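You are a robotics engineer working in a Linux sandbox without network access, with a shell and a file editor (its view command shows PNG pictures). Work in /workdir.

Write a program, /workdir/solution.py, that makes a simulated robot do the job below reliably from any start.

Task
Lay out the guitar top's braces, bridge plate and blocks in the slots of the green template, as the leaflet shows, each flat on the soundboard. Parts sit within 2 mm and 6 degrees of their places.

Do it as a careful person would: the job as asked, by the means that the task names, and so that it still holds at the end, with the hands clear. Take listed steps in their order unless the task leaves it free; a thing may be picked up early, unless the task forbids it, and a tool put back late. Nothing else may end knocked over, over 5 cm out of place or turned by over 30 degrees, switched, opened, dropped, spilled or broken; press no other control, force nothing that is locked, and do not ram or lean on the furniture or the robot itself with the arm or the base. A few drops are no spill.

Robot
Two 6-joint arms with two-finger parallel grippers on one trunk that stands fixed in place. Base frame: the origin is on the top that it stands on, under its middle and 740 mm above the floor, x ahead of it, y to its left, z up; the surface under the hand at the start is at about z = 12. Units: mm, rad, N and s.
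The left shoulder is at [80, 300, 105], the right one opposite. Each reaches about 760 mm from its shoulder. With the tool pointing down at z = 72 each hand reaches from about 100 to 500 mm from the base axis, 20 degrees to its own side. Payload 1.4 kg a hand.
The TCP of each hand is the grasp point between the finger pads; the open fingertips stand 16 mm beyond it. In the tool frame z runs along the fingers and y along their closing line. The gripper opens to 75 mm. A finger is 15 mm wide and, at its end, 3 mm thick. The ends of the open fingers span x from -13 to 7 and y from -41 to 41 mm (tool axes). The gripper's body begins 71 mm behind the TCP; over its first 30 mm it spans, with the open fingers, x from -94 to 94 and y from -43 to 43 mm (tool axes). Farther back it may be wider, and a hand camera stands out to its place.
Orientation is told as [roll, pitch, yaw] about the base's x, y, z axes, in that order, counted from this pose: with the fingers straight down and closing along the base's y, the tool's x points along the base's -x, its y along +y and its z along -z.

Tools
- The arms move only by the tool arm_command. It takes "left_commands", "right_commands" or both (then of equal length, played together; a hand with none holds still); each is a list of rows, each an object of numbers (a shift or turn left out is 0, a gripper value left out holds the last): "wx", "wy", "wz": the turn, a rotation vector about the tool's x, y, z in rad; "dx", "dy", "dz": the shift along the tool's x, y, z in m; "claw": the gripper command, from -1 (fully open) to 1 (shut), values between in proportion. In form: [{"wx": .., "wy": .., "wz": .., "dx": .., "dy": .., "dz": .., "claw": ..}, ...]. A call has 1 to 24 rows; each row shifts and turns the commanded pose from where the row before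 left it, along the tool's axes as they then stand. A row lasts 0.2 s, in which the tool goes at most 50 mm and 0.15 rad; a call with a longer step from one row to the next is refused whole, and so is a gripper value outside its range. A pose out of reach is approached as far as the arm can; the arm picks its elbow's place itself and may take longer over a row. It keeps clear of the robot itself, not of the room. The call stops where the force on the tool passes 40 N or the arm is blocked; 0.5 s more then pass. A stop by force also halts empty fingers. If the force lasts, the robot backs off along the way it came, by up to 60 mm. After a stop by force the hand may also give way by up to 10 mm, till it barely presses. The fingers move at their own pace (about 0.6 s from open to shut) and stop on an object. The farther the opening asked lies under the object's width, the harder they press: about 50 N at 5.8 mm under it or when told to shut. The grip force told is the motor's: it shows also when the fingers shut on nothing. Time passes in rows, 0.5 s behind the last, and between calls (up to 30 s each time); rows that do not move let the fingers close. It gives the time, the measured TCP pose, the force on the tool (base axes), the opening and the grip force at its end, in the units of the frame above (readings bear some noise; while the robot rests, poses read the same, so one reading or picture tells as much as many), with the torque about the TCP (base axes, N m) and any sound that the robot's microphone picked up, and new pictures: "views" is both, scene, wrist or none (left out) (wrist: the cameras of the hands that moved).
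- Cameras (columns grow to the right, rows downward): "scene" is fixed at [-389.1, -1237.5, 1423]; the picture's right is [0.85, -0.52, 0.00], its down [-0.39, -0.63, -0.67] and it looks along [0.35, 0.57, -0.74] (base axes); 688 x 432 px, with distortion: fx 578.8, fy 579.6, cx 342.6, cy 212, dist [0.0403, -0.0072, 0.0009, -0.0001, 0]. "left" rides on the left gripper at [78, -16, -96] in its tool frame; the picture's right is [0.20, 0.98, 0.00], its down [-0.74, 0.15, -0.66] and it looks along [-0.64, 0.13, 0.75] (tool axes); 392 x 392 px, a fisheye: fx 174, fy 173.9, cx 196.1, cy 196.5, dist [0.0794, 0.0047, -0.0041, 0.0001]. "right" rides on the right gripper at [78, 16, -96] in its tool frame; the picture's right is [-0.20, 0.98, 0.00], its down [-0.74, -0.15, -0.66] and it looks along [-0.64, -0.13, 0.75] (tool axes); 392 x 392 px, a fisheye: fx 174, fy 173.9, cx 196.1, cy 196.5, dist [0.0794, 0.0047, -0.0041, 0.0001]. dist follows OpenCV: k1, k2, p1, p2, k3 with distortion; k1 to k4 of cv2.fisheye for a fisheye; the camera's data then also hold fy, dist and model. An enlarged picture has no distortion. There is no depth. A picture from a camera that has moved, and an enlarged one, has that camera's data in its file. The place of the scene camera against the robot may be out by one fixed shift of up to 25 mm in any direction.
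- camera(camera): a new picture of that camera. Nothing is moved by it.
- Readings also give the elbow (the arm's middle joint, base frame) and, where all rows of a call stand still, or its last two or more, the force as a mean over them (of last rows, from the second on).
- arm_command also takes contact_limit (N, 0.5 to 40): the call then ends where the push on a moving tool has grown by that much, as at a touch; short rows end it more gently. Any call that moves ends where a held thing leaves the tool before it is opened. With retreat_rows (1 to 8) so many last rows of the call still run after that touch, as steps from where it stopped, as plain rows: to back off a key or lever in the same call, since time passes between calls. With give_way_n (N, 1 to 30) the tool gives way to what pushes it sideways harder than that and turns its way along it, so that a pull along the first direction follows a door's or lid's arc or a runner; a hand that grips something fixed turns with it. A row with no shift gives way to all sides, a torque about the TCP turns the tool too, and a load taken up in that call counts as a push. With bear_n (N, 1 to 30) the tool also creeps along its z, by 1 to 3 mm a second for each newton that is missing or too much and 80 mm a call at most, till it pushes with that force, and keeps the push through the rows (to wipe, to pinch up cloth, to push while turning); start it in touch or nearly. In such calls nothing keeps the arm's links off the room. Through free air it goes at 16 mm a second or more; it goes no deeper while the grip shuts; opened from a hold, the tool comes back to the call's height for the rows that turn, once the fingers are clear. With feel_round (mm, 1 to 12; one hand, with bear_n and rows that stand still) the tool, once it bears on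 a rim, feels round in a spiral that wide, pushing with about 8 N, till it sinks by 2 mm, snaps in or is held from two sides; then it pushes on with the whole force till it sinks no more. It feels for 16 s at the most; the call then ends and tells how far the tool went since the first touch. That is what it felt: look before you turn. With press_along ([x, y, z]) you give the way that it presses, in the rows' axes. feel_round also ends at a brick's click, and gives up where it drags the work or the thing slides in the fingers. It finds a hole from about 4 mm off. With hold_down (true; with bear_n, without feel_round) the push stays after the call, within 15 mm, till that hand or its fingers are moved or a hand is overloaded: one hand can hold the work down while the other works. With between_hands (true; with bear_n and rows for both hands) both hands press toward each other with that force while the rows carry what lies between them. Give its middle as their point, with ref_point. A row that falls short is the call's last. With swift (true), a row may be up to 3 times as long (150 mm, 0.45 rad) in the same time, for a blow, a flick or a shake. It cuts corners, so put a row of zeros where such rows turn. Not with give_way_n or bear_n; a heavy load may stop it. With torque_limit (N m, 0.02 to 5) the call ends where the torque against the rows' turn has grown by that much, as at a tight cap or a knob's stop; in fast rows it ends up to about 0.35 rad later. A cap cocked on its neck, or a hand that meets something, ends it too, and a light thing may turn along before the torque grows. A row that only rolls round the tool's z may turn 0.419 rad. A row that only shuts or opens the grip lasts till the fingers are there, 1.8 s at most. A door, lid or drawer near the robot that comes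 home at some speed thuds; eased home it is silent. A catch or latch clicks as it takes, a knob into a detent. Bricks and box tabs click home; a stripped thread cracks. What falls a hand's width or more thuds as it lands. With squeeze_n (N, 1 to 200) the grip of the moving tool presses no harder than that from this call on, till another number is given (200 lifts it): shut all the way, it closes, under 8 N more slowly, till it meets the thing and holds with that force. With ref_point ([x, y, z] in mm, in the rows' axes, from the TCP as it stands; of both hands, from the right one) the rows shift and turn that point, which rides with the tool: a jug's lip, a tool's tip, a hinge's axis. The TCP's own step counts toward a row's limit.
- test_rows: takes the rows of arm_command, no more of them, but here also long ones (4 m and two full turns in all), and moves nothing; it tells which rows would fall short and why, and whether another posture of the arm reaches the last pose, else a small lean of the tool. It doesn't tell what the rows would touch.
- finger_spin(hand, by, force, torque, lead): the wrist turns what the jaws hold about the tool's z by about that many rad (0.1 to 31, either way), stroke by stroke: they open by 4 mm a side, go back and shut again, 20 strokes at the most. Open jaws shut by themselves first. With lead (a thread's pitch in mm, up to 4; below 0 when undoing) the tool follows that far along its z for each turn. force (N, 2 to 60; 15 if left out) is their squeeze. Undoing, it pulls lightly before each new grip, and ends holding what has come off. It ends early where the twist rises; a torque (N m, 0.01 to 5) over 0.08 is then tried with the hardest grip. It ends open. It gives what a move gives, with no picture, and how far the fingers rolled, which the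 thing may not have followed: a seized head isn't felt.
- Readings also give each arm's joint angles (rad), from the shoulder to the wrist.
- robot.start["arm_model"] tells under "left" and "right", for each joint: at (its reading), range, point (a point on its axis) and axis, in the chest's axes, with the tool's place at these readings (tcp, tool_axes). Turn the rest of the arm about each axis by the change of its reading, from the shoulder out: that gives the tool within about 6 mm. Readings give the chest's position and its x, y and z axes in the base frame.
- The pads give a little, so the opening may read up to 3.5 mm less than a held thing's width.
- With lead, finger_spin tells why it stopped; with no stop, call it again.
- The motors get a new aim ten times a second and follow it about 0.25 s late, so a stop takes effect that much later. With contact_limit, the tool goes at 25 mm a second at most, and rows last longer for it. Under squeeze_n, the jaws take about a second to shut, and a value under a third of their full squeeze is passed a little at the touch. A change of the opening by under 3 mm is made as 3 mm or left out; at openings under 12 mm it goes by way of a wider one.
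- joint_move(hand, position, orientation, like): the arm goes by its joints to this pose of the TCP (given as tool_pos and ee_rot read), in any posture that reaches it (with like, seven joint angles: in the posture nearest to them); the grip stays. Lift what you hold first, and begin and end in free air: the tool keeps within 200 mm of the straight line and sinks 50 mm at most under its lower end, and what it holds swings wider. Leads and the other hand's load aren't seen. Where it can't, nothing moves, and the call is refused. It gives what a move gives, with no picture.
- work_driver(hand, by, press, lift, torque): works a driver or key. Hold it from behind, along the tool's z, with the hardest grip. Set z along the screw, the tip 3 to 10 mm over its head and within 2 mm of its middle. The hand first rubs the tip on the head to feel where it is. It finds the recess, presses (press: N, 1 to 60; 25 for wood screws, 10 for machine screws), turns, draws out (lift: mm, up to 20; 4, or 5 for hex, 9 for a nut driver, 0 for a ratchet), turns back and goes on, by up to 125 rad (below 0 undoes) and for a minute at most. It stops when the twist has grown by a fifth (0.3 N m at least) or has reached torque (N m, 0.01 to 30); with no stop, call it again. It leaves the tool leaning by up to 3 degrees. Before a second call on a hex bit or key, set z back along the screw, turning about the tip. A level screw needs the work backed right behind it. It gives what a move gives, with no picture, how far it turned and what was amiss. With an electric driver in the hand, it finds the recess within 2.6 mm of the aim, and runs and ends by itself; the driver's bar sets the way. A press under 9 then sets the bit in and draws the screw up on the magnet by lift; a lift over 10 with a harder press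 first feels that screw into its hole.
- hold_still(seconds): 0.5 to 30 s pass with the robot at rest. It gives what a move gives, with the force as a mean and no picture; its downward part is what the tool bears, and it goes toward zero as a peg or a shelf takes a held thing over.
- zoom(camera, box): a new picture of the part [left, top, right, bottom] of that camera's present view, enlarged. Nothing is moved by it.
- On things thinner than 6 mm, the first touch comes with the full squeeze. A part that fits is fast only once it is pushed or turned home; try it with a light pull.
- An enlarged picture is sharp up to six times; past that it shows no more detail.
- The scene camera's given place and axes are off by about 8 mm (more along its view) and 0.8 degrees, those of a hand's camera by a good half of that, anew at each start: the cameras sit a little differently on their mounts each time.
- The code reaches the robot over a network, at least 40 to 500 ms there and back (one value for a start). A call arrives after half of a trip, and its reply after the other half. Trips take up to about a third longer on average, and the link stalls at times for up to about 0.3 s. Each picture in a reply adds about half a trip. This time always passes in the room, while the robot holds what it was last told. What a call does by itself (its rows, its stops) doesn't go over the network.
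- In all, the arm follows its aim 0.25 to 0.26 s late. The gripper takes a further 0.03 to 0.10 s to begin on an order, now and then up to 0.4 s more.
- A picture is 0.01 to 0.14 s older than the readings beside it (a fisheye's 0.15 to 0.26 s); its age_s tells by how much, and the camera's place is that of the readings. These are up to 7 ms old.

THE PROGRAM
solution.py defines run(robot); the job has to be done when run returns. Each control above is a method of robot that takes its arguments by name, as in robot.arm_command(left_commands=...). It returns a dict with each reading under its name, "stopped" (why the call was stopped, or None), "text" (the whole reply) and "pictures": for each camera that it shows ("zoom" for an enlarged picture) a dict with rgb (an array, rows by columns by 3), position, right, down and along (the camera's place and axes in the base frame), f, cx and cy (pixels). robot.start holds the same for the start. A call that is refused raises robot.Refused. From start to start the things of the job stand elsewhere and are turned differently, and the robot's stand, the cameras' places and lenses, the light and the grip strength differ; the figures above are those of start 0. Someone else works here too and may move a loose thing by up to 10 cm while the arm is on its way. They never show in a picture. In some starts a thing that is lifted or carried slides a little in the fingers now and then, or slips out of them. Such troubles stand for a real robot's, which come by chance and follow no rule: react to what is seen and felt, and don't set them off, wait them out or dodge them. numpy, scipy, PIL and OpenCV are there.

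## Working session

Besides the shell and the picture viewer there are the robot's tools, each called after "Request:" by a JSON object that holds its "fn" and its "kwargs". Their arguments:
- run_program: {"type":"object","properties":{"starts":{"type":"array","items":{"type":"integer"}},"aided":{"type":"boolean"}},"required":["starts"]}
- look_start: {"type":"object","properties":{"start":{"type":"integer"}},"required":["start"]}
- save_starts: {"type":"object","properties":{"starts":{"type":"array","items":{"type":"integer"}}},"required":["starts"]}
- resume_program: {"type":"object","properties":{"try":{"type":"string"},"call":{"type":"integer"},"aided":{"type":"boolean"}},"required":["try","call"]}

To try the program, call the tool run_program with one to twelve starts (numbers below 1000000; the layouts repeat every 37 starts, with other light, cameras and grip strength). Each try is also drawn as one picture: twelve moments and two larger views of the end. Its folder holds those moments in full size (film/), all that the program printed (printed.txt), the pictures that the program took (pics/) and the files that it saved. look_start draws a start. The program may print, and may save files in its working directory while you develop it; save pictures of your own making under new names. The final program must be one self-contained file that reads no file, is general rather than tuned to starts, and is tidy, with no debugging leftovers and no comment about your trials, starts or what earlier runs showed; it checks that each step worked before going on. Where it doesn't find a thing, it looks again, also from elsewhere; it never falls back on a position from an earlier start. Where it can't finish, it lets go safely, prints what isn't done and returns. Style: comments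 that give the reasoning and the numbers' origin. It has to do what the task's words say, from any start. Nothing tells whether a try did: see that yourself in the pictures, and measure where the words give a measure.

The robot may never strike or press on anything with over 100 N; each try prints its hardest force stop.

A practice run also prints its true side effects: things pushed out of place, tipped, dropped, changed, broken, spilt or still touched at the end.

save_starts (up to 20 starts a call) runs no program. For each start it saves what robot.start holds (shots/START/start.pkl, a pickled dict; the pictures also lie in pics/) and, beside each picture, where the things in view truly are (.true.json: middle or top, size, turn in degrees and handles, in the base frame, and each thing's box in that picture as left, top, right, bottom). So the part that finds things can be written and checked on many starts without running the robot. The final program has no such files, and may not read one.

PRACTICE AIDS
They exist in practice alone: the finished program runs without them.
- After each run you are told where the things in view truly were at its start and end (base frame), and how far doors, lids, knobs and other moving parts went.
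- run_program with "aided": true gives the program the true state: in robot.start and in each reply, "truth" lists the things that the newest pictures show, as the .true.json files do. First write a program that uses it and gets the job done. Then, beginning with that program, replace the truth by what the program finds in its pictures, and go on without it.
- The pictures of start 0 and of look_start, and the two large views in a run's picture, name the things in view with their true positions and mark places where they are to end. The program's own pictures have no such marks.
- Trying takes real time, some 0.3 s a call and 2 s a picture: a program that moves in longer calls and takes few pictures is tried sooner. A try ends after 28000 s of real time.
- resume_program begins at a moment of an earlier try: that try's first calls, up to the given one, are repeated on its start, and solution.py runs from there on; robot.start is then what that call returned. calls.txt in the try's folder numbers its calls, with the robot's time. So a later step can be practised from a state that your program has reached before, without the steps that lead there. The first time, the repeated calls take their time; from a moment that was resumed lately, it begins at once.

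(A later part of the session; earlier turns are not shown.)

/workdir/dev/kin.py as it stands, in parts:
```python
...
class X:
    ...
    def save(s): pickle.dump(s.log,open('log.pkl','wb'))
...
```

Request:
{"fn": "run_program", "kwargs": {"starts": [133,135,136,137,138,139,140,141,142,143,144,145]}}

```text
start 133: the program ran to its end; ended at 1827 s after 972 calls; force stops 0; side effects: none; picture: runs/074_start133/film.png
truly, at the start (base frame, mm): lower cross brace middle [408.0, -109.0, 8.0], turned -5.0 degrees; upper cross brace middle [300.0, -575.0, 8.0], turned -4.0 degrees; transverse bar middle [104.0, -110.0, 8.0], turned 28.0 degrees; flat brace middle [176.0, -15.0, 8.0], turned -10.0 degrees; long tone bar middle [199.0, -641.0, 7.0], turned 3.0 degrees; short tone bar middle [296.0, -721.0, 7.0], turned 141.0 degrees; long finger brace middle [524.0, 10.0, 6.0], turned -170.0 degrees; short finger brace middle [406.0, -13.0, 6.0], turned -27.0 degrees; long finger brace middle [94.0, -762.0, 6.0], turned -37.0 degrees; short finger brace middle [389.0, -791.0, 6.0], turned 60.0 degrees; bridge plate middle [419.0, -697.0, 10.0], turned 0.0 degrees; neck block middle [561.0, 85.0, 29.0], turned 146.0 degrees; end block middle [369.0, 59.0, 33.0], turned -19.0 degrees; pickup cover middle [429.0, 240.0, 12.0], turned -95.0 degrees; maple spacer middle [359.0, 285.0, 5.0], turned -93.0 degrees; pole piece middle [299.0, 295.0, 19.0], turned -90.0 degrees
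truly, at the end (base frame, mm): lower cross brace middle [383.0, -359.0, 23.0], turned -45.0 degrees; upper cross brace middle [326.0, -359.0, 23.0], turned -135.0 degrees; transverse bar middle [353.0, -216.0, 23.0], turned 0.0 degrees; flat brace middle [353.0, -193.0, 18.0], turned 0.0 degrees; long tone bar middle [342.0, -455.0, 22.0], turned 20.0 degrees; short tone bar middle [383.0, -482.0, 22.0], turned -160.0 degrees; long finger brace middle [441.0, -362.0, 21.0], turned -135.0 degrees; short finger brace middle [467.0, -401.0, 21.0], turned 45.0 degrees; long finger brace middle [267.0, -363.0, 21.0], turned -45.0 degrees; short finger brace middle [242.0, -402.0, 21.0], turned -45.0 degrees; bridge plate middle [354.0, -389.0, 17.0], turned -90.0 degrees; neck block middle [354.0, -166.0, 44.0], turned 90.0 degrees; end block middle [354.0, -538.0, 48.0], turned -90.0 degrees; bar magnet middle [247.0, 430.0, 5.0], turned -86.0 degrees; pickup base plate middle [254.0, 595.0, 18.0], turned -90.0 degrees; pole piece middle [254.0, 295.0, 19.0], turned -90.0 degrees
All parts sit in their slots.

start 135: the program ran to its end; ended at 1572 s after 856 calls; force stops 0; side effects: none; picture: runs/074_start135/film.png
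truly, at the start (base frame, mm): lower cross brace middle [360.0, -7.0, 8.0], turned 9.0 degrees; upper cross brace middle [380.0, -488.0, 8.0], turned -175.0 degrees; transverse bar middle [286.0, 46.0, 8.0], turned -3.0 degrees; flat brace middle [399.0, 143.0, 3.0], turned -8.0 degrees; long tone bar middle [65.0, -484.0, 7.0], turned -78.0 degrees; short tone bar middle [154.0, -577.0, 7.0], turned -97.0 degrees; long finger brace middle [181.0, 118.0, 6.0], turned 58.0 degrees; short finger brace middle [122.0, -77.0, 6.0], turned 66.0 degrees; long finger brace middle [326.0, -653.0, 6.0], turned -108.0 degrees; short finger brace middle [189.0, -473.0, 6.0], turned 160.0 degrees; bridge plate middle [419.0, -597.0, 10.0], turned 0.0 degrees; neck block middle [116.0, 67.0, 29.0], turned -53.0 degrees; end block middle [553.0, 113.0, 33.0], turned -34.0 degrees; pickup cover middle [429.0, 340.0, 12.0], turned -95.0 degrees; maple spacer middle [359.0, 285.0, 5.0], turned -87.0 degrees; pole piece middle [299.0, 315.0, 19.0], turned -90.0 degrees
truly, at the end (base frame, mm): lower cross brace middle [382.0, -258.0, 23.0], turned -45.0 degrees; upper cross brace middle [326.0, -258.0, 23.0], turned -135.0 degrees; transverse bar middle [353.0, -116.0, 23.0], turned 0.0 degrees; flat brace middle [354.0, -93.0, 18.0], turned -180.0 degrees; long tone bar middle [341.0, -355.0, 22.0], turned 20.0 degrees; short tone bar middle [384.0, -382.0, 22.0], turned 20.0 degrees; long finger brace middle [268.0, -263.0, 21.0], turned -45.0 degrees; long finger brace middle [440.0, -262.0, 21.0], turned 45.0 degrees; short finger brace middle [467.0, -301.0, 21.0], turned -135.0 degrees; bridge plate middle [354.0, -289.0, 17.0], turned -90.0 degrees; neck block middle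 [354.0, -67.0, 44.0], turned 90.0 degrees; end block middle [354.0, -438.0, 48.0], turned 90.0 degrees; pole piece middle [254.0, 395.0, 19.0], turned -90.0 degrees; bar magnet middle [247.0, 530.0, 5.0], turned -86.0 degrees; pole piece middle [254.0, 355.0, 19.0], turned -90.0 degrees; pole piece middle [254.0, 315.0, 19.0], turned -90.0 degrees
All parts sit in their slots.

start 136: the program ran to its end; ended at 2258 s after 1161 calls; force stops 0; side effects: none; picture: runs/074_start136/film.png
truly, at the start (base frame, mm): lower cross brace middle [363.0, 4.0, 8.0], turned 179.0 degrees; upper cross brace middle [349.0, -488.0, 8.0], turned 1.0 degrees; transverse bar middle [326.0, 54.0, 8.0], turned 3.0 degrees; flat brace middle [327.0, 146.0, 3.0], turned 25.0 degrees; long tone bar middle [287.0, -587.0, 7.0], turned 43.0 degrees; short tone bar middle [133.0, -488.0, 7.0], turned -53.0 degrees; long finger brace middle [471.0, 114.0, 6.0], turned 108.0 degrees; short finger brace middle [455.0, 199.0, 6.0], turned -136.0 degrees; long finger brace middle [276.0, -739.0, 6.0], turned -101.0 degrees; short finger brace middle [570.0, -572.0, 6.0], turned -29.0 degrees; bridge plate middle [419.0, -597.0, 10.0], turned 0.0 degrees; neck block middle [597.0, -23.0, 29.0], turned -125.0 degrees; end block middle [558.0, 125.0, 33.0], turned -30.0 degrees; pickup cover middle [429.0, 340.0, 12.0], turned -95.0 degrees; maple spacer middle [359.0, 285.0, 5.0], turned -87.0 degrees; pole piece middle [299.0, 315.0, 19.0], turned -90.0 degrees
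truly, at the end (base frame, mm): lower cross brace middle [382.0, -258.0, 23.0], turned -45.0 degrees; upper cross brace middle [325.0, -258.0, 23.0], turned -135.0 degrees; transverse bar middle [353.0, -116.0, 23.0], turned 0.0 degrees; flat brace middle [354.0, -93.0, 18.0], turned 180.0 degrees; long tone bar middle [341.0, -355.0, 22.0], turned 20.0 degrees; short tone bar middle [384.0, -382.0, 22.0], turned 20.0 degrees; long finger brace middle [440.0, -263.0, 21.0], turned -135.0 degrees; short finger brace middle [241.0, -301.0, 21.0], turned -45.0 degrees; long finger brace middle [267.0, -262.0, 21.0], turned -44.0 degrees; short finger brace middle [467.0, -301.0, 21.0], turned 45.0 degrees; bridge plate middle [354.0, -289.0, 17.0], turned -90.0 degrees; neck block middle [354.0, -67.0, 44.0], turned 90.0 degrees; end block middle [354.0, -438.0, 48.0], turned -90.0 degrees; pole piece middle [254.0, 395.0, 19.0], turned -90.0 degrees; bar magnet middle [247.0, 530.0, 5.0], turned -86.0 degrees; pole piece middle [254.0, 355.0, 19.0], turned -90.0 degrees
All parts sit in their slots.

start 137: the program ran to its end; ended at 1937 s after 1023 calls; force stops 0; side effects: none; picture: runs/074_start137/film.png
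truly, at the start (base frame, mm): lower cross brace middle [352.0, -20.0, 8.0], turned 6.0 degrees; upper cross brace middle [338.0, -488.0, 8.0], turned -2.0 degrees; transverse bar middle [314.0, 44.0, 8.0], turned 0.0 degrees; flat brace middle [250.0, 120.0, 3.0], turned -2.0 degrees; long tone bar middle [197.0, -602.0, 7.0], turned 148.0 degrees; short tone bar middle [388.0, -755.0, 7.0], turned -167.0 degrees; long finger brace middle [51.0, -121.0, 6.0], turned -79.0 degrees; short finger brace middle [124.0, 77.0, 6.0], turned 180.0 degrees; long finger brace middle [173.0, -381.0, 6.0], turned -118.0 degrees; short finger brace middle [480.0, -672.0, 6.0], turned -89.0 degrees; bridge plate middle [419.0, -597.0, 10.0], turned 0.0 degrees; neck block middle [499.0, 75.0, 29.0], turned -7.0 degrees; end block middle [385.0, 186.0, 33.0], turned -20.0 degrees; pickup cover middle [429.0, 340.0, 12.0], turned -95.0 degrees; maple spacer middle [359.0, 285.0, 5.0], turned -87.0 degrees; pole piece middle [299.0, 315.0, 19.0], turned -90.0 degrees
truly, at the end (base frame, mm): lower cross brace middle [382.0, -258.0, 23.0], turned -45.0 degrees; upper cross brace middle [325.0, -259.0, 23.0], turned -135.0 degrees; transverse bar middle [353.0, -116.0, 23.0], turned 0.0 degrees; flat brace middle [354.0, -93.0, 18.0], turned -180.0 degrees; long tone bar middle [341.0, -355.0, 22.0], turned -160.0 degrees; short tone bar middle [383.0, -382.0, 22.0], turned 20.0 degrees; long finger brace middle [268.0, -263.0, 21.0], turned -45.0 degrees; short finger brace middle [241.0, -301.0, 21.0], turned -45.0 degrees; long finger brace middle [441.0, -262.0, 21.0], turned -135.0 degrees; short finger brace middle [467.0, -301.0, 21.0], turned 45.0 degrees; bridge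 plate middle [354.0, -289.0, 17.0], turned -90.0 degrees; neck block middle [354.0, -67.0, 44.0], turned 90.0 degrees; end block middle [354.0, -439.0, 48.0], turned -90.0 degrees; maple spacer middle [359.0, 385.0, 5.0], turned -93.0 degrees; maple spacer middle [359.0, 285.0, 5.0], turned -87.0 degrees
Setback with the short finger brace: the short finger brace is not where it was.
All parts sit in their slots.

start 138: the program ran to its end; ended at 2359 s after 1094 calls; force stops 0; side effects: none; picture: runs/074_start138/film.png
truly, at the start (base frame, mm): lower cross brace middle [524.0, 36.0, 8.0], turned -95.0 degrees; upper cross brace middle [91.0, -755.0, 8.0], turned -70.0 degrees; transverse bar middle [110.0, 125.0, 8.0], turned -163.0 degrees; flat brace middle [242.0, -76.0, 3.0], turned 8.0 degrees; long tone bar middle [364.0, -859.0, 7.0], turned 10.0 degrees; short tone bar middle [247.0, -614.0, 7.0], turned 175.0 degrees; short finger brace middle [287.0, -4.0, 8.0], turned 52.0 degrees; long finger brace middle [508.0, -817.0, 6.0], turned 139.0 degrees; short finger brace middle [159.0, -428.0, 6.0], turned 23.0 degrees; bridge plate middle [419.0, -697.0, 10.0], turned 0.0 degrees; neck block middle [412.0, 110.0, 29.0], turned -104.0 degrees; end block middle [389.0, -63.0, 33.0], turned -33.0 degrees; pickup cover middle [429.0, 240.0, 12.0], turned -95.0 degrees; maple spacer middle [359.0, 285.0, 5.0], turned -93.0 degrees; pole piece middle [299.0, 295.0, 19.0], turned -90.0 degrees; pole piece middle [299.0, 255.0, 19.0], turned -90.0 degrees
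truly, at the end (base frame, mm): lower cross brace middle [382.0, -358.0, 23.0], turned -45.0 degrees; upper cross brace middle [326.0, -358.0, 23.0], turned -135.0 degrees; transverse bar middle [354.0, -216.0, 23.0], turned -180.0 degrees; long tone bar middle [341.0, -455.0, 22.0], turned -160.0 degrees; short tone bar middle [384.0, -482.0, 22.0], turned -160.0 degrees; long finger brace middle [440.0, -363.0, 21.0], turned -135.0 degrees; short finger brace middle [241.0, -401.0, 21.0], turned -45.0 degrees; long finger brace middle [267.0, -362.0, 21.0], turned 135.0 degrees; short finger brace middle [466.0, -401.0, 21.0], turned -135.0 degrees; bridge plate middle [354.0, -389.0, 17.0], turned -91.0 degrees; neck block middle [354.0, -167.0, 44.0], turned -90.0 degrees; end block middle [354.0, -538.0, 48.0], turned -90.0 degrees; pickup base plate middle [254.0, 595.0, 18.0], turned -90.0 degrees; pole piece middle [254.0, 295.0, 19.0], turned -90.0 degrees; pole piece middle [254.0, 255.0, 19.0], turned -90.0 degrees; wound coil middle [334.0, 595.0, 6.0], turned -94.0 degrees
Setback with the long finger brace: the long finger brace is not where it was.
All parts sit in their slots.

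start 139: the program ran to its end; ended at 2218 s after 1175 calls; force stops 0; side effects: none; picture: runs/074_start139/film.png
truly, at the start (base frame, mm): lower cross brace middle [421.0, 8.0, 8.0], turned -15.0 degrees; upper cross brace middle [349.0, -500.0, 8.0], turned 0.0 degrees; transverse bar middle [387.0, 162.0, 8.0], turned -89.0 degrees; flat brace middle [278.0, 104.0, 8.0], turned 9.0 degrees; long tone bar middle [295.0, -474.0, 7.0], turned -179.0 degrees; short tone bar middle [107.0, -506.0, 7.0], turned 86.0 degrees; long finger brace middle [444.0, 81.0, 6.0], turned -26.0 degrees; short finger brace middle [89.0, -24.0, 6.0], turned -74.0 degrees; long finger brace middle [647.0, -535.0, 6.0], turned -143.0 degrees; short finger brace middle [474.0, -563.0, 6.0], turned -60.0 degrees; bridge plate middle [419.0, -597.0, 10.0], turned 0.0 degrees; neck block middle [613.0, 24.0, 29.0], turned -122.0 degrees; end block middle [316.0, 165.0, 33.0], turned -45.0 degrees; pickup cover middle [429.0, 340.0, 12.0], turned -95.0 degrees; maple spacer middle [359.0, 285.0, 5.0], turned -87.0 degrees; pole piece middle [299.0, 315.0, 19.0], turned -90.0 degrees
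truly, at the end (base frame, mm): lower cross brace middle [382.0, -258.0, 23.0], turned -45.0 degrees; upper cross brace middle [326.0, -259.0, 23.0], turned -135.0 degrees; transverse bar middle [355.0, -116.0, 23.0], turned -180.0 degrees; flat brace middle [353.0, -93.0, 18.0], turned 0.0 degrees; long tone bar middle [341.0, -355.0, 22.0], turned -160.0 degrees; short tone bar middle [383.0, -382.0, 22.0], turned -160.0 degrees; long finger brace middle [441.0, -262.0, 21.0], turned -135.0 degrees; short finger brace middle [241.0, -301.0, 21.0], turned -45.0 degrees; long finger brace middle [267.0, -262.0, 21.0], turned -44.0 degrees; short finger brace middle [467.0, -302.0, 21.0], turned 45.0 degrees; bridge plate middle [354.0, -289.0, 17.0], turned -90.0 degrees; neck block middle [354.0, -67.0, 44.0], turned 90.0 degrees; end block middle [354.0, -438.0, 48.0], turned -90.0 degrees; pole piece middle [254.0, 395.0, 19.0], turned -90.0 degrees; bar magnet middle [247.0, 530.0, 5.0], turned -86.0 degrees; pole piece middle [254.0, 315.0, 19.0], turned -90.0 degrees
Setback with the long finger brace: the long finger brace is not where it was.
All parts sit in their slots.

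start 140: the program ran to its end; ended at 1910 s after 976 calls; force stops 0; side effects: none; picture: runs/074_start140/film.png
truly, at the start (base frame, mm): lower cross brace middle [320.0, -7.0, 8.0], turned 15.0 degrees; upper cross brace middle [463.0, -513.0, 8.0], turned 1.0 degrees; transverse bar middle [318.0, 218.0, 8.0], turned -171.0 degrees; flat brace middle [250.0, 72.0, 7.0], turned 5.0 degrees; long tone bar middle [281.0, -605.0, 7.0], turned -18.0 degrees; short tone bar middle [175.0, -444.0, 7.0], turned -84.0 degrees; long finger brace middle [346.0, 152.0, 6.0], turned -160.0 degrees; short finger brace middle [500.0, 51.0, 6.0], turned 158.0 degrees; long finger brace middle [368.0, -715.0, 6.0], turned -129.0 degrees; short finger brace middle [151.0, -579.0, 6.0], turned -49.0 degrees; bridge plate middle [419.0, -597.0, 10.0], turned 0.0 degrees; neck block middle [489.0, 149.0, 29.0], turned -120.0 degrees; end block middle [406.0, 112.0, 33.0], turned 7.0 degrees; pickup cover middle [429.0, 340.0, 12.0], turned -95.0 degrees; maple spacer middle [359.0, 285.0, 5.0], turned -87.0 degrees; pole piece middle [299.0, 315.0, 19.0], turned -90.0 degrees
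truly, at the end (base frame, mm): lower cross brace middle [382.0, -258.0, 23.0], turned -45.0 degrees; upper cross brace middle [325.0, -259.0, 23.0], turned -135.0 degrees; transverse bar middle [354.0, -116.0, 23.0], turned 180.0 degrees; flat brace middle [354.0, -93.0, 18.0], turned 0.0 degrees; long tone bar middle [342.0, -355.0, 22.0], turned 20.0 degrees; short tone bar middle [383.0, -382.0, 22.0], turned 20.0 degrees; long finger brace middle [440.0, -262.0, 21.0], turned -135.0 degrees; short finger brace middle [242.0, -301.0, 21.0], turned 135.0 degrees; long finger brace middle [267.0, -262.0, 21.0], turned 135.0 degrees; short finger brace middle [466.0, -301.0, 21.0], turned 45.0 degrees; bridge plate middle [354.0, -289.0, 17.0], turned -90.0 degrees; neck block middle [354.0, -68.0, 44.0], turned -90.0 degrees; end block middle [354.0, -439.0, 48.0], turned -90.0 degrees; pickup base plate middle [254.0, 695.0, 18.0], turned -90.0 degrees; maple spacer middle [359.0, 385.0, 5.0], turned -93.0 degrees; maple spacer middle [359.0, 285.0, 5.0], turned -87.0 degrees
Setback with the transverse bar: the transverse bar is not where it was.
All parts sit in their slots.

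start 141: the program ran to its end; ended at 1762 s after 896 calls; force stops 0; side effects: none; picture: runs/074_start141/film.png
truly, at the start (base frame, mm): lower cross brace middle [450.0, 4.0, 8.0], turned -4.0 degrees; upper cross brace middle [181.0, -492.0, 8.0], turned 3.0 degrees; transverse bar middle [182.0, 187.0, 8.0], turned 25.0 degrees; flat brace middle [277.0, 104.0, 8.0], turned -13.0 degrees; long tone bar middle [145.0, -614.0, 7.0], turned 117.0 degrees; short tone bar middle [277.0, -661.0, 7.0], turned -43.0 degrees; long finger brace middle [156.0, -75.0, 6.0], turned 127.0 degrees; short finger brace middle [534.0, 94.0, 6.0], turned 88.0 degrees; long finger brace middle [482.0, -621.0, 6.0], turned -44.0 degrees; short finger brace middle [360.0, -556.0, 6.0], turned -9.0 degrees; bridge plate middle [419.0, -597.0, 10.0], turned 0.0 degrees; neck block middle [232.0, 44.0, 29.0], turned -113.0 degrees; end block middle [427.0, 115.0, 33.0], turned -40.0 degrees; pickup cover middle [429.0, 340.0, 12.0], turned -95.0 degrees; maple spacer middle [359.0, 285.0, 5.0], turned -87.0 degrees; pole piece middle [299.0, 315.0, 19.0], turned -90.0 degrees
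truly, at the end (base frame, mm): lower cross brace middle [382.0, -258.0, 23.0], turned -45.0 degrees; upper cross brace middle [325.0, -259.0, 23.0], turned -135.0 degrees; transverse bar middle [355.0, -116.0, 23.0], turned 0.0 degrees; flat brace middle [353.0, -93.0, 18.0], turned 0.0 degrees; long tone bar middle [342.0, -356.0, 22.0], turned -160.0 degrees; short tone bar middle [383.0, -382.0, 22.0], turned 20.0 degrees; long finger brace middle [441.0, -263.0, 21.0], turned 45.0 degrees; short finger brace middle [242.0, -301.0, 21.0], turned 135.0 degrees; long finger brace middle [268.0, -263.0, 21.0], turned -45.0 degrees; short finger brace middle [467.0, -301.0, 21.0], turned 45.0 degrees; bridge plate middle [354.0, -289.0, 17.0], turned -90.0 degrees; neck block middle [354.0, -68.0, 44.0], turned 90.0 degrees; end block middle [354.0, -438.0, 48.0], turned -90.0 degrees; pole piece middle [254.0, 395.0, 19.0], turned -90.0 degrees; bar magnet middle [247.0, 530.0, 5.0], turned -86.0 degrees; pole piece middle [254.0, 355.0, 19.0], turned -90.0 degrees
Setback with the long finger brace: the long finger brace is not where it was.
All parts sit in their slots.

start 142: the program ran to its end; ended at 1949 s after 1000 calls; force stops 0; side effects: none; picture: runs/074_start142/film.png
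truly, at the start (base frame, mm): lower cross brace middle [428.0, 189.0, 8.0], turned -1.0 degrees; upper cross brace middle [350.0, -314.0, 8.0], turned 2.0 degrees; transverse bar middle [322.0, 250.0, 8.0], turned 0.0 degrees; flat brace middle [279.0, 290.0, 11.0], turned 0.0 degrees; long tone bar middle [239.0, -531.0, 7.0], turned 168.0 degrees; short tone bar middle [210.0, -389.0, 7.0], turned 32.0 degrees; long finger brace middle [123.0, 180.0, 6.0], turned -94.0 degrees; short finger brace middle [407.0, 289.0, 6.0], turned -179.0 degrees; long finger brace middle [310.0, -388.0, 6.0], turned 112.0 degrees; short finger brace middle [468.0, -426.0, 6.0], turned 53.0 degrees; bridge plate middle [419.0, -397.0, 10.0], turned 0.0 degrees; neck block middle [83.0, 66.0, 29.0], turned -88.0 degrees; end block middle [358.0, 346.0, 33.0], turned -40.0 degrees; maple spacer middle [359.0, 485.0, 5.0], turned -87.0 degrees; pole piece middle [299.0, 475.0, 19.0], turned -90.0 degrees; pole piece middle [254.0, 475.0, 19.0], turned -90.0 degrees
truly, at the end (base frame, mm): lower cross brace middle [382.0, -58.0, 23.0], turned -45.0 degrees; upper cross brace middle [326.0, -59.0, 23.0], turned -135.0 degrees; transverse bar middle [354.0, 84.0, 23.0], turned 0.0 degrees; flat brace middle [353.0, 107.0, 18.0], turned 0.0 degrees; short tone bar middle [383.0, -182.0, 22.0], turned 20.0 degrees; long finger brace middle [441.0, -63.0, 21.0], turned -135.0 degrees; bridge plate middle [354.0, -89.0, 17.0], turned -90.0 degrees; neck block middle [354.0, 132.0, 44.0], turned 90.0 degrees; end block middle [354.0, -238.0, 48.0], turned 90.0 degrees; pole piece middle [254.0, 475.0, 19.0], turned -90.0 degrees; pole piece middle [254.0, 515.0, 19.0], turned -90.0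 degrees; pole piece middle [254.0, 555.0, 19.0], turned -90.0 degrees; pole piece middle [254.0, 595.0, 19.0], turned -90.0 degrees; pole piece middle [299.0, 475.0, 19.0], turned -90.0 degrees; pole piece middle [299.0, 515.0, 19.0], turned -90.0 degrees; pole piece middle [299.0, 555.0, 19.0], turned -90.0 degrees
Setback with the short finger brace: the short finger brace is not where it was.
All parts sit in their slots.

start 143: the program ran to its end; ended at 2287 s after 1071 calls; force stops 0; side effects: none; picture: runs/074_start143/film.png
truly, at the start (base frame, mm): lower cross brace middle [350.0, 331.0, 8.0], turned -5.0 degrees; upper cross brace middle [446.0, -157.0, 8.0], turned 179.0 degrees; transverse bar middle [439.0, 373.0, 8.0], turned -3.0 degrees; flat brace middle [245.0, 457.0, 7.0], turned -4.0 degrees; long tone bar middle [231.0, -201.0, 7.0], turned 3.0 degrees; short tone bar middle [482.0, -330.0, 7.0], turned -4.0 degrees; long finger brace middle [97.0, 463.0, 6.0], turned 145.0 degrees; short finger brace middle [149.0, 257.0, 6.0], turned 93.0 degrees; long finger brace middle [375.0, -241.0, 6.0], turned -95.0 degrees; bridge plate middle [419.0, -247.0, 10.0], turned 0.0 degrees; neck block middle [361.0, 497.0, 29.0], turned 111.0 degrees; end block middle [432.0, 496.0, 33.0], turned -45.0 degrees; leaflet middle [624.0, 103.0, 133.0], turned -86.0 degrees; pole piece middle [299.0, 625.0, 19.0], turned -90.0 degrees; maple spacer middle [359.0, 635.0, 5.0], turned -87.0 degrees; pole piece middle [299.0, 665.0, 19.0], turned -90.0 degrees
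truly, at the end (base frame, mm): lower cross brace middle [382.0, 92.0, 23.0], turned -45.0 degrees; upper cross brace middle [326.0, 92.0, 23.0], turned -135.0 degrees; transverse bar middle [353.0, 234.0, 23.0], turned 0.0 degrees; flat brace middle [353.0, 257.0, 18.0], turned 0.0 degrees; long tone bar middle [342.0, -5.0, 22.0], turned 20.0 degrees; short tone bar middle [383.0, -32.0, 22.0], turned 20.0 degrees; long finger brace middle [268.0, 87.0, 21.0], turned -45.0 degrees; short finger brace middle [242.0, 48.0, 21.0], turned -45.0 degrees; long finger brace middle [441.0, 88.0, 21.0], turned -135.0 degrees; short finger brace middle [466.0, 49.0, 21.0], turned 45.0 degrees; bridge plate middle [354.0, 61.0, 17.0], turned -90.0 degrees; neck block middle [354.0, 284.0, 44.0], turned 90.0 degrees; end block middle [354.0, -89.0, 48.0], turned -90.0 degrees; maple spacer middle [359.0, 635.0, 5.0], turned -87.0 degrees
Setback with the flat brace: the fingers missed the flat brace.
Setback with the flat brace: something lies under the fingers beside the flat brace.
Setback with the flat brace: something lies under the fingers beside the flat brace.
Setback with the short finger brace: the short finger brace is not where it was.
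Setback with the short finger brace: the short finger brace is not where it was.
All parts sit in their slots.

start 144: the program ran to its end; ended at 2368 s after 1005 calls; force stops 0; side effects: none; picture: runs/074_start144/film.png
truly, at the start (base frame, mm): lower cross brace middle [218.0, 51.0, 8.0], turned 167.0 degrees; upper cross brace middle [341.0, -423.0, 8.0], turned 0.0 degrees; transverse bar middle [411.0, 236.0, 8.0], turned 118.0 degrees; flat brace middle [235.0, 168.0, 3.0], turned -10.0 degrees; long tone bar middle [217.0, -532.0, 7.0], turned -7.0 degrees; short tone bar middle [167.0, -678.0, 7.0], turned -120.0 degrees; long finger brace middle [249.0, 235.0, 6.0], turned -124.0 degrees; short finger brace middle [57.0, 137.0, 6.0], turned -29.0 degrees; long finger brace middle [539.0, -434.0, 6.0], turned -8.0 degrees; short finger brace middle [242.0, -625.0, 6.0], turned 128.0 degrees; bridge plate middle [369.0, -547.0, 10.0], turned 0.0 degrees; neck block middle [192.0, 266.0, 29.0], turned 21.0 degrees; end block middle [409.0, 79.0, 33.0], turned -11.0 degrees; pickup cover middle [379.0, 390.0, 12.0], turned -95.0 degrees; maple spacer middle [309.0, 335.0, 5.0], turned -87.0 degrees; pole piece middle [249.0, 325.0, 19.0], turned -90.0 degrees
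truly, at the end (base frame, mm): lower cross brace middle [332.0, -208.0, 23.0], turned -45.0 degrees; upper cross brace middle [275.0, -209.0, 23.0], turned -135.0 degrees; transverse bar middle [305.0, -66.0, 23.0], turned 180.0 degrees; flat brace middle [304.0, -43.0, 18.0], turned 0.0 degrees; long tone bar middle [292.0, -305.0, 22.0], turned 20.0 degrees; short tone bar middle [333.0, -332.0, 22.0], turned 20.0 degrees; long finger brace middle [218.0, -213.0, 21.0], turned 135.0 degrees; short finger brace middle [192.0, -251.0, 21.0], turned -45.0 degrees; long finger brace middle [390.0, -213.0, 21.0], turned 45.0 degrees; short finger brace middle [417.0, -251.0, 21.0], turned -135.0 degrees; bridge plate middle [304.0, -239.0, 17.0], turned -90.0 degrees; neck block middle [304.0, -17.0, 44.0], turned 90.0 degrees; end block middle [304.0, -388.0, 48.0], turned -90.0 degrees; pole piece middle [204.0, 445.0, 19.0], turned -90.0 degrees; pole piece middle [204.0, 405.0, 19.0], turned -90.0 degrees; pole piece middle [204.0, 365.0, 19.0], turned -90.0 degrees
All parts sit in their slots.

start 145: the program ran to its end; ended at 1959 s after 960 calls; force stops 0; side effects: none; picture: runs/074_start145/film.png
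truly, at the start (base frame, mm): lower cross brace middle [344.0, 6.0, 8.0], turned -3.0 degrees; upper cross brace middle [226.0, -494.0, 8.0], turned -177.0 degrees; transverse bar middle [307.0, 44.0, 8.0], turned 1.0 degrees; flat brace middle [219.0, 91.0, 10.0], turned 3.0 degrees; long tone bar middle [305.0, -536.0, 7.0], turned -7.0 degrees; short tone bar middle [188.0, -745.0, 7.0], turned -18.0 degrees; long finger brace middle [239.0, 206.0, 6.0], turned -144.0 degrees; short finger brace middle [482.0, 219.0, 6.0], turned 37.0 degrees; long finger brace middle [260.0, -605.0, 6.0], turned -79.0 degrees; short finger brace middle [379.0, -687.0, 6.0], turned 89.0 degrees; bridge plate middle [424.0, -597.0, 10.0], turned 0.0 degrees; neck block middle [633.0, 14.0, 29.0], turned 92.0 degrees; end block middle [383.0, 104.0, 33.0], turned -12.0 degrees; pickup cover middle [429.0, 340.0, 12.0], turned -95.0 degrees; maple spacer middle [359.0, 285.0, 5.0], turned -87.0 degrees; pole piece middle [299.0, 315.0, 19.0], turned -90.0 degrees
truly, at the end (base frame, mm): lower cross brace middle [382.0, -258.0, 23.0], turned -45.0 degrees; upper cross brace middle [325.0, -259.0, 23.0], turned -135.0 degrees; transverse bar middle [353.0, -116.0, 23.0], turned 0.0 degrees; flat brace middle [353.0, -93.0, 18.0], turned -180.0 degrees; long tone bar middle [342.0, -355.0, 22.0], turned 20.0 degrees; short tone bar middle [383.0, -382.0, 22.0], turned 20.0 degrees; long finger brace middle [268.0, -263.0, 21.0], turned -45.0 degrees; short finger brace middle [241.0, -301.0, 21.0], turned 136.0 degrees; long finger brace middle [440.0, -262.0, 21.0], turned 45.0 degrees; short finger brace middle [466.0, -302.0, 21.0], turned -135.0 degrees; bridge plate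 middle [354.0, -289.0, 17.0], turned -90.0 degrees; neck block middle [354.0, -68.0, 44.0], turned 90.0 degrees; end block middle [354.0, -438.0, 48.0], turned -90.0 degrees; pole piece middle [254.0, 395.0, 19.0], turned -90.0 degrees; pole piece middle [254.0, 355.0, 19.0], turned -90.0 degrees; bar magnet middle [247.0, 530.0, 5.0], turned -86.0 degrees
All parts sit in their slots.
```

```bash
cd /workdir && cmp solution.py dev/final_074.py && echo same; ls runs/074_start142 runs/074_start142/film; ls runs/074_start142/pics | tail -8; for s in 133 135 136 137 138 139 140 141 142 143 144 145; do echo "== $s"; cat runs/074_start$s/printed.txt | tail -8; done
```

```text
same
runs/074_start142:
calls.txt
film
film.png
pics
printed.txt
solution.py

runs/074_start142/film:
00_0s.png
01_59s.png
02_112s.png
03_171s.png
04_284s.png
05_444s.png
06_682s.png
07_891s.png
08_1102s.png
09_1290s.png
10_1592s.png
11_1949s.png
992_zoom.json
992_zoom.png
993_right.json
993_right.png
997_zoom.json
997_zoom.png
998_left.json
998_left.png
== 133
All parts sit in their slots.
== 135
All parts sit in their slots.
== 136
All parts sit in their slots.
== 137
Setback with the short finger brace: the short finger brace is not where it was.
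All parts sit in their slots.
== 138
Setback with the long finger brace: the long finger brace is not where it was.
All parts sit in their slots.
== 139
Setback with the long finger brace: the long finger brace is not where it was.
All parts sit in their slots.
== 140
Setback with the transverse bar: the transverse bar is not where it was.
All parts sit in their slots.
== 141
Setback with the long finger brace: the long finger brace is not where it was.
All parts sit in their slots.
== 142
Setback with the short finger brace: the short finger brace is not where it was.
All parts sit in their slots.
== 143
Setback with the flat brace: the fingers missed the flat brace.
Setback with the flat brace: something lies under the fingers beside the flat brace.
Setback with the flat brace: something lies under the fingers beside the flat brace.
Setback with the short finger brace: the short finger brace is not where it was.
Setback with the short finger brace: the short finger brace is not where it was.
All parts sit in their slots.
== 144
All parts sit in their slots.
== 145
All parts sit in their slots.
```

View /workdir/runs/074_start142/film.png

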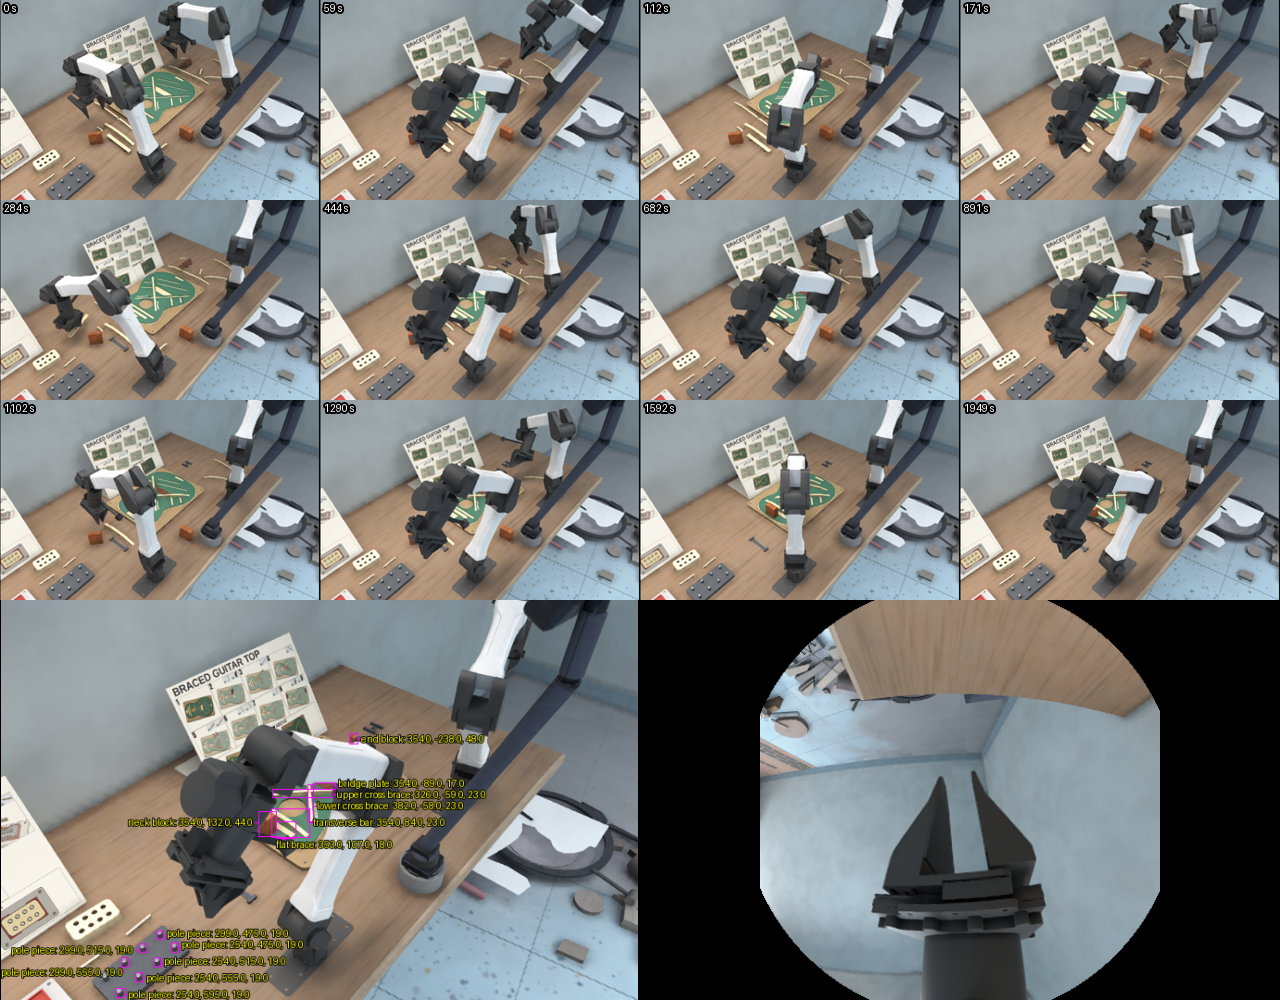

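```bash
cd /workdir && for s in 135 138 142; do echo "== $s"; ls runs/074_start$s/pics/*.png | sed 's/.*\///' | sort -n | tail -22 | tr '\n' ' '; echo; done
cat > dev/endviews.py <<'EOF'
import sys, glob, os
from PIL import Image, ImageDraw
rows=[]
for run in sys.argv[2:]:
    fs=sorted(glob.glob(f'runs/{run}/pics/*.png'), key=lambda f:int(os.path.basename(f).split('_')[0]))
    rows.append((run,fs[-8:]))
S=320
im=Image.new('RGB',(4*S,2*S*len(rows)))
d=ImageDraw.Draw(im)
for r,(run,fs) in enumerate(rows):
    for i,f in enumerate(fs):
        x,y=(i%4)*S,(2*r+i//4)*S
        im.paste(Image.open(f).convert('RGB').resize((S,S)),(x,y))
        d.text((x+3,y+3),run+' '+os.path.basename(f),fill=(255,255,0))
im.save(sys.argv[1])
EOF
python dev/endviews.py dev/end_142.png 074_start142; python dev/endviews.py dev/end_135_138.png 074_start135 074_start138
```

```text
== 135
885_zoom.png 886_right.png 888_zoom.png 889_right.png 891_zoom.png 892_right.png 894_zoom.png 895_right.png 897_zoom.png 898_right.png 900_zoom.png 901_right.png 903_zoom.png 904_right.png 906_zoom.png 907_right.png 909_zoom.png 910_right.png 912_zoom.png 913_right.png 915_zoom.png 916_right.png 
== 138
1126_zoom.png 1127_right.png 1129_zoom.png 1130_right.png 1132_zoom.png 1133_right.png 1135_zoom.png 1136_right.png 1138_zoom.png 1139_right.png 1141_zoom.png 1142_right.png 1144_zoom.png 1145_right.png 1147_zoom.png 1148_right.png 1150_zoom.png 1151_right.png 1154_zoom.png 1155_right.png 1157_zoom.png 1158_right.png 
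== 142
1028_zoom.png 1029_right.png 1031_zoom.png 1032_right.png 1034_zoom.png 1035_right.png 1037_zoom.png 1038_right.png 1040_zoom.png 1041_right.png 1044_zoom.png 1045_left.png 1047_zoom.png 1048_left.png 1050_zoom.png 1051_left.png 1053_zoom.png 1054_left.png 1058_zoom.png 1059_right.png 1061_zoom.png 1062_right.png 
```

View /workdir/dev/end_142.png

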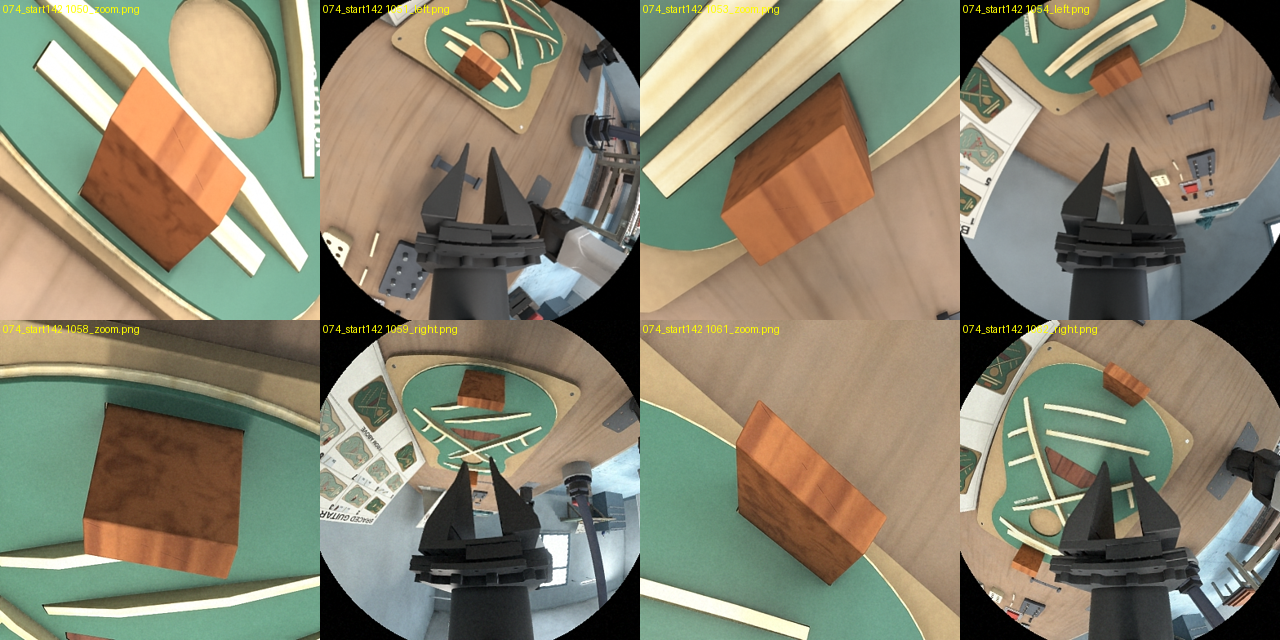

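View /workdir/dev/end_135_138.png

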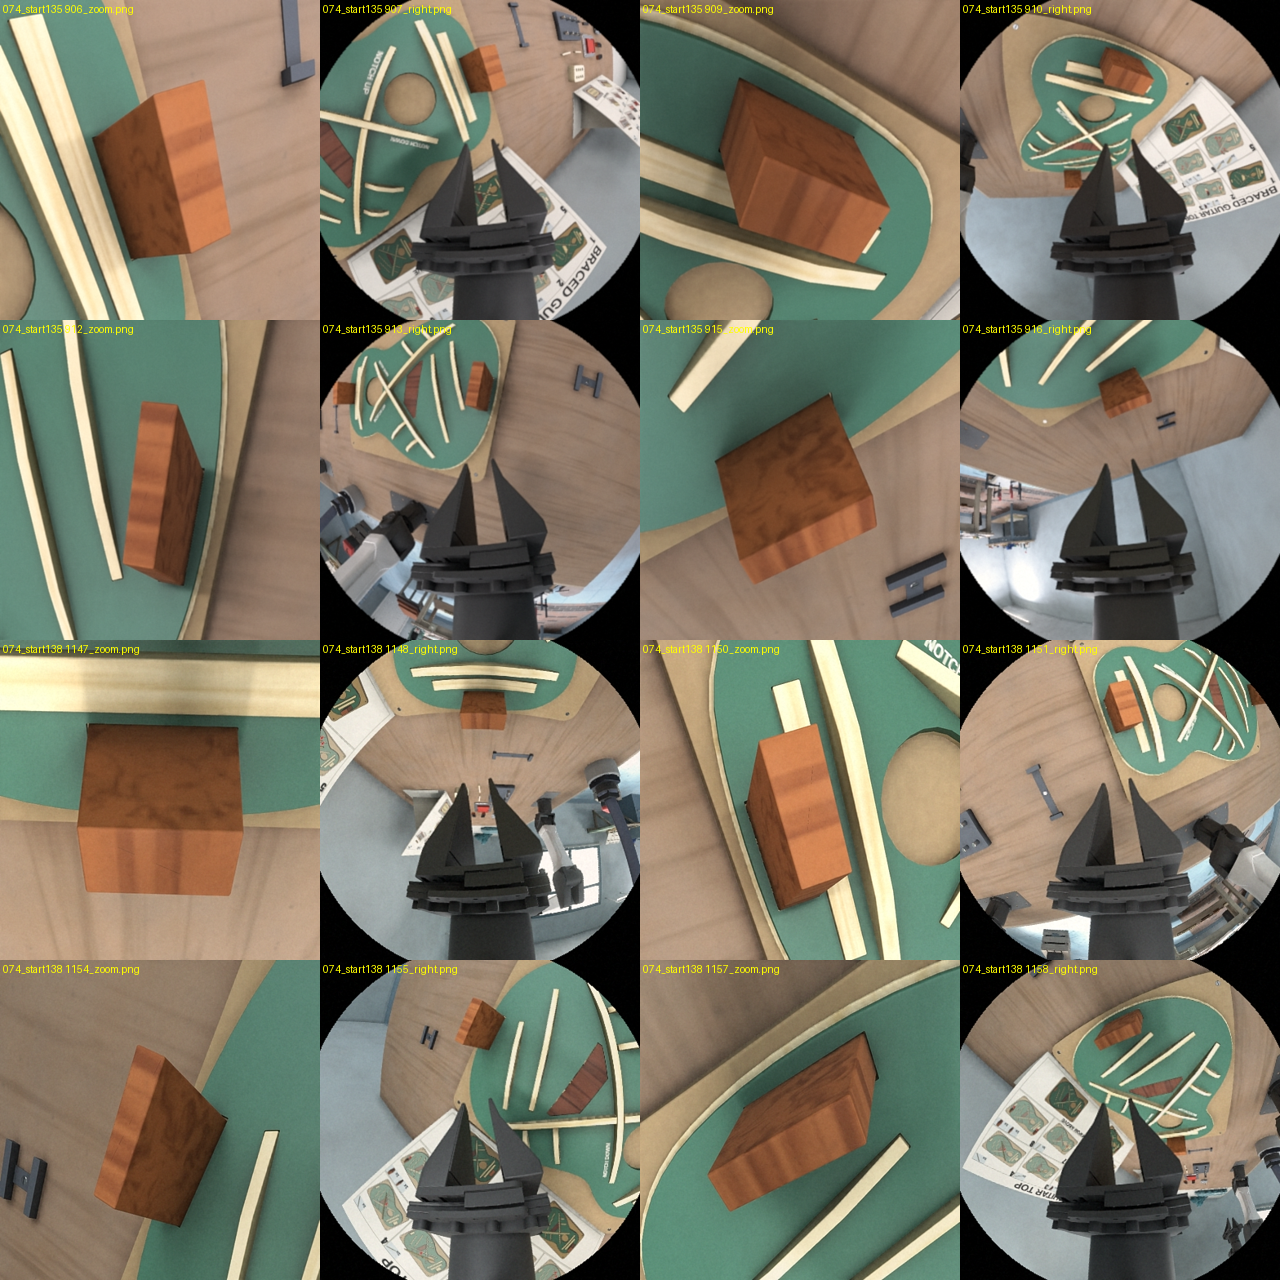

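```bash
cd /workdir && cat > dev/endzooms.py <<'EOF'
import sys, glob, os
from PIL import Image, ImageDraw
S=256
items=[]
for spec in sys.argv[2:]:
    run,a,b=spec.split(':')
    fs=sorted(glob.glob(f'runs/{run}/pics/*_zoom.png'), key=lambda f:int(os.path.basename(f).split('_')[0]))
    items+=[(run,f) for f in fs[int(a):int(b)]]
n=5
im=Image.new('RGB',(n*S,S*((len(items)+n-1)//n)))
d=ImageDraw.Draw(im)
for i,(run,f) in enumerate(items):
    x,y=(i%n)*S,(i//n)*S
    im.paste(Image.open(f).convert('RGB').resize((S,S)),(x,y))
    d.text((x+3,y+3),run[4:]+' '+os.path.basename(f),fill=(255,255,0))
im.save(sys.argv[1])
EOF
python dev/endzooms.py dev/endz.png 074_start142:-18:-6 074_start135:-14:-6
```

```text
(no output)
```

View /workdir/dev/endz.png

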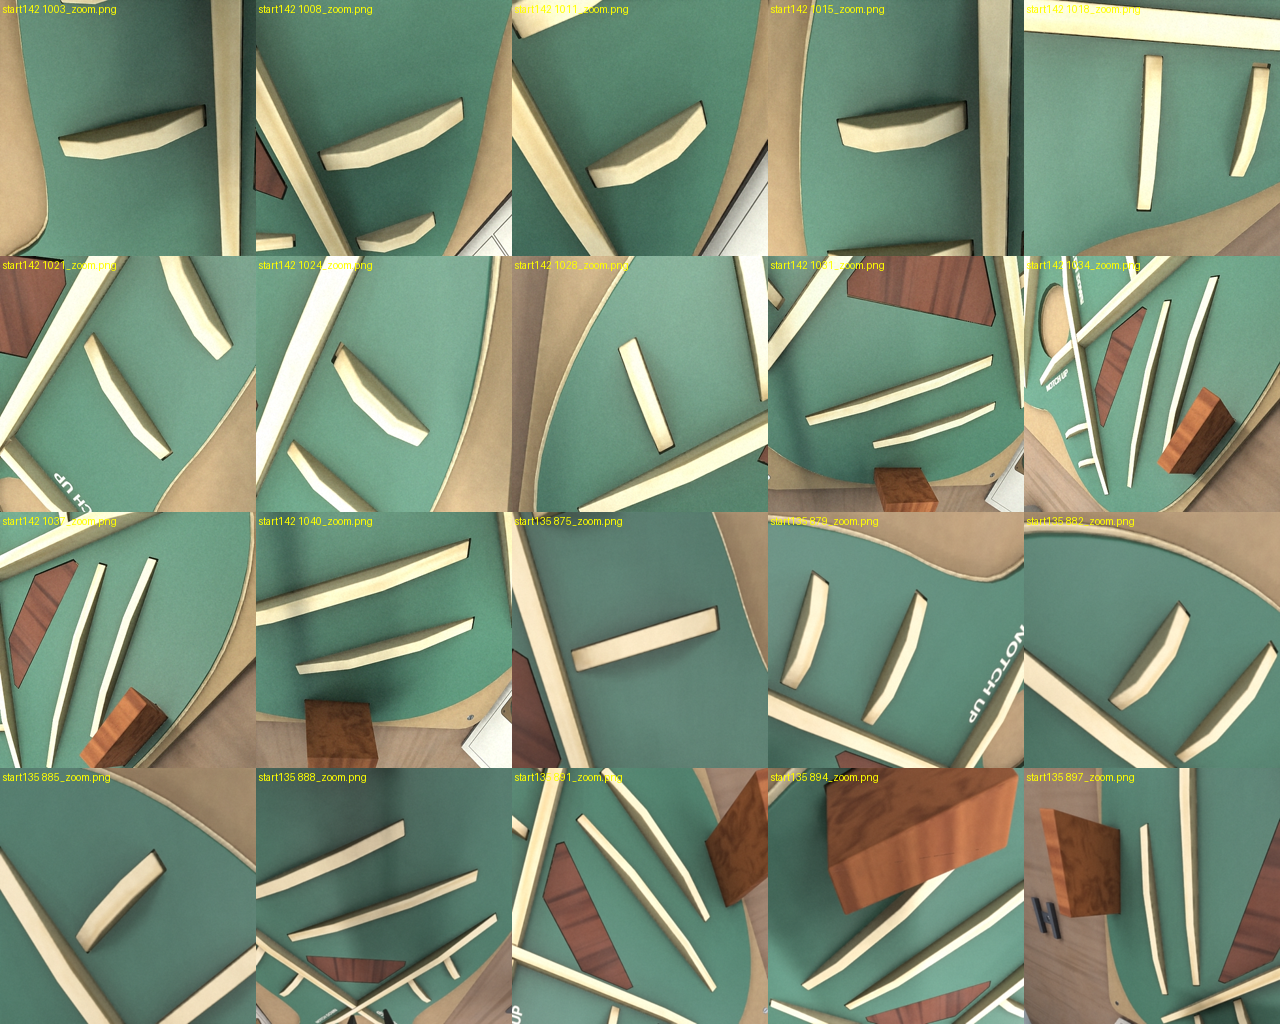

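```bash
cd /workdir && python - <<'EOF'
from PIL import Image, ImageDraw
fs=[1018,1021,1024,1028]
im=Image.new('RGB',(1280,1280))
d=ImageDraw.Draw(im)
for i,f in enumerate(fs):
    p=Image.open(f'runs/074_start142/pics/{f}_zoom.png').convert('RGB'); print(p.size)
    im.paste(p.resize((640,640),Image.LANCZOS),((i%2)*640,(i//2)*640)); d.text(((i%2)*640+4,(i//2)*640+4),str(f),fill=(255,255,0))
im.save('dev/z142.png')
EOF
grep -n "def .*seated\|def inspect\|def check\|def sits\|def is_seated\|def verify" src/*
```

```text
(392, 392)
(392, 392)
(392, 392)
(392, 392)
src/70_handling.py:340:    def sits(self, part, slot):
src/70_handling.py:359:    def inspect(self, part, slot):
```

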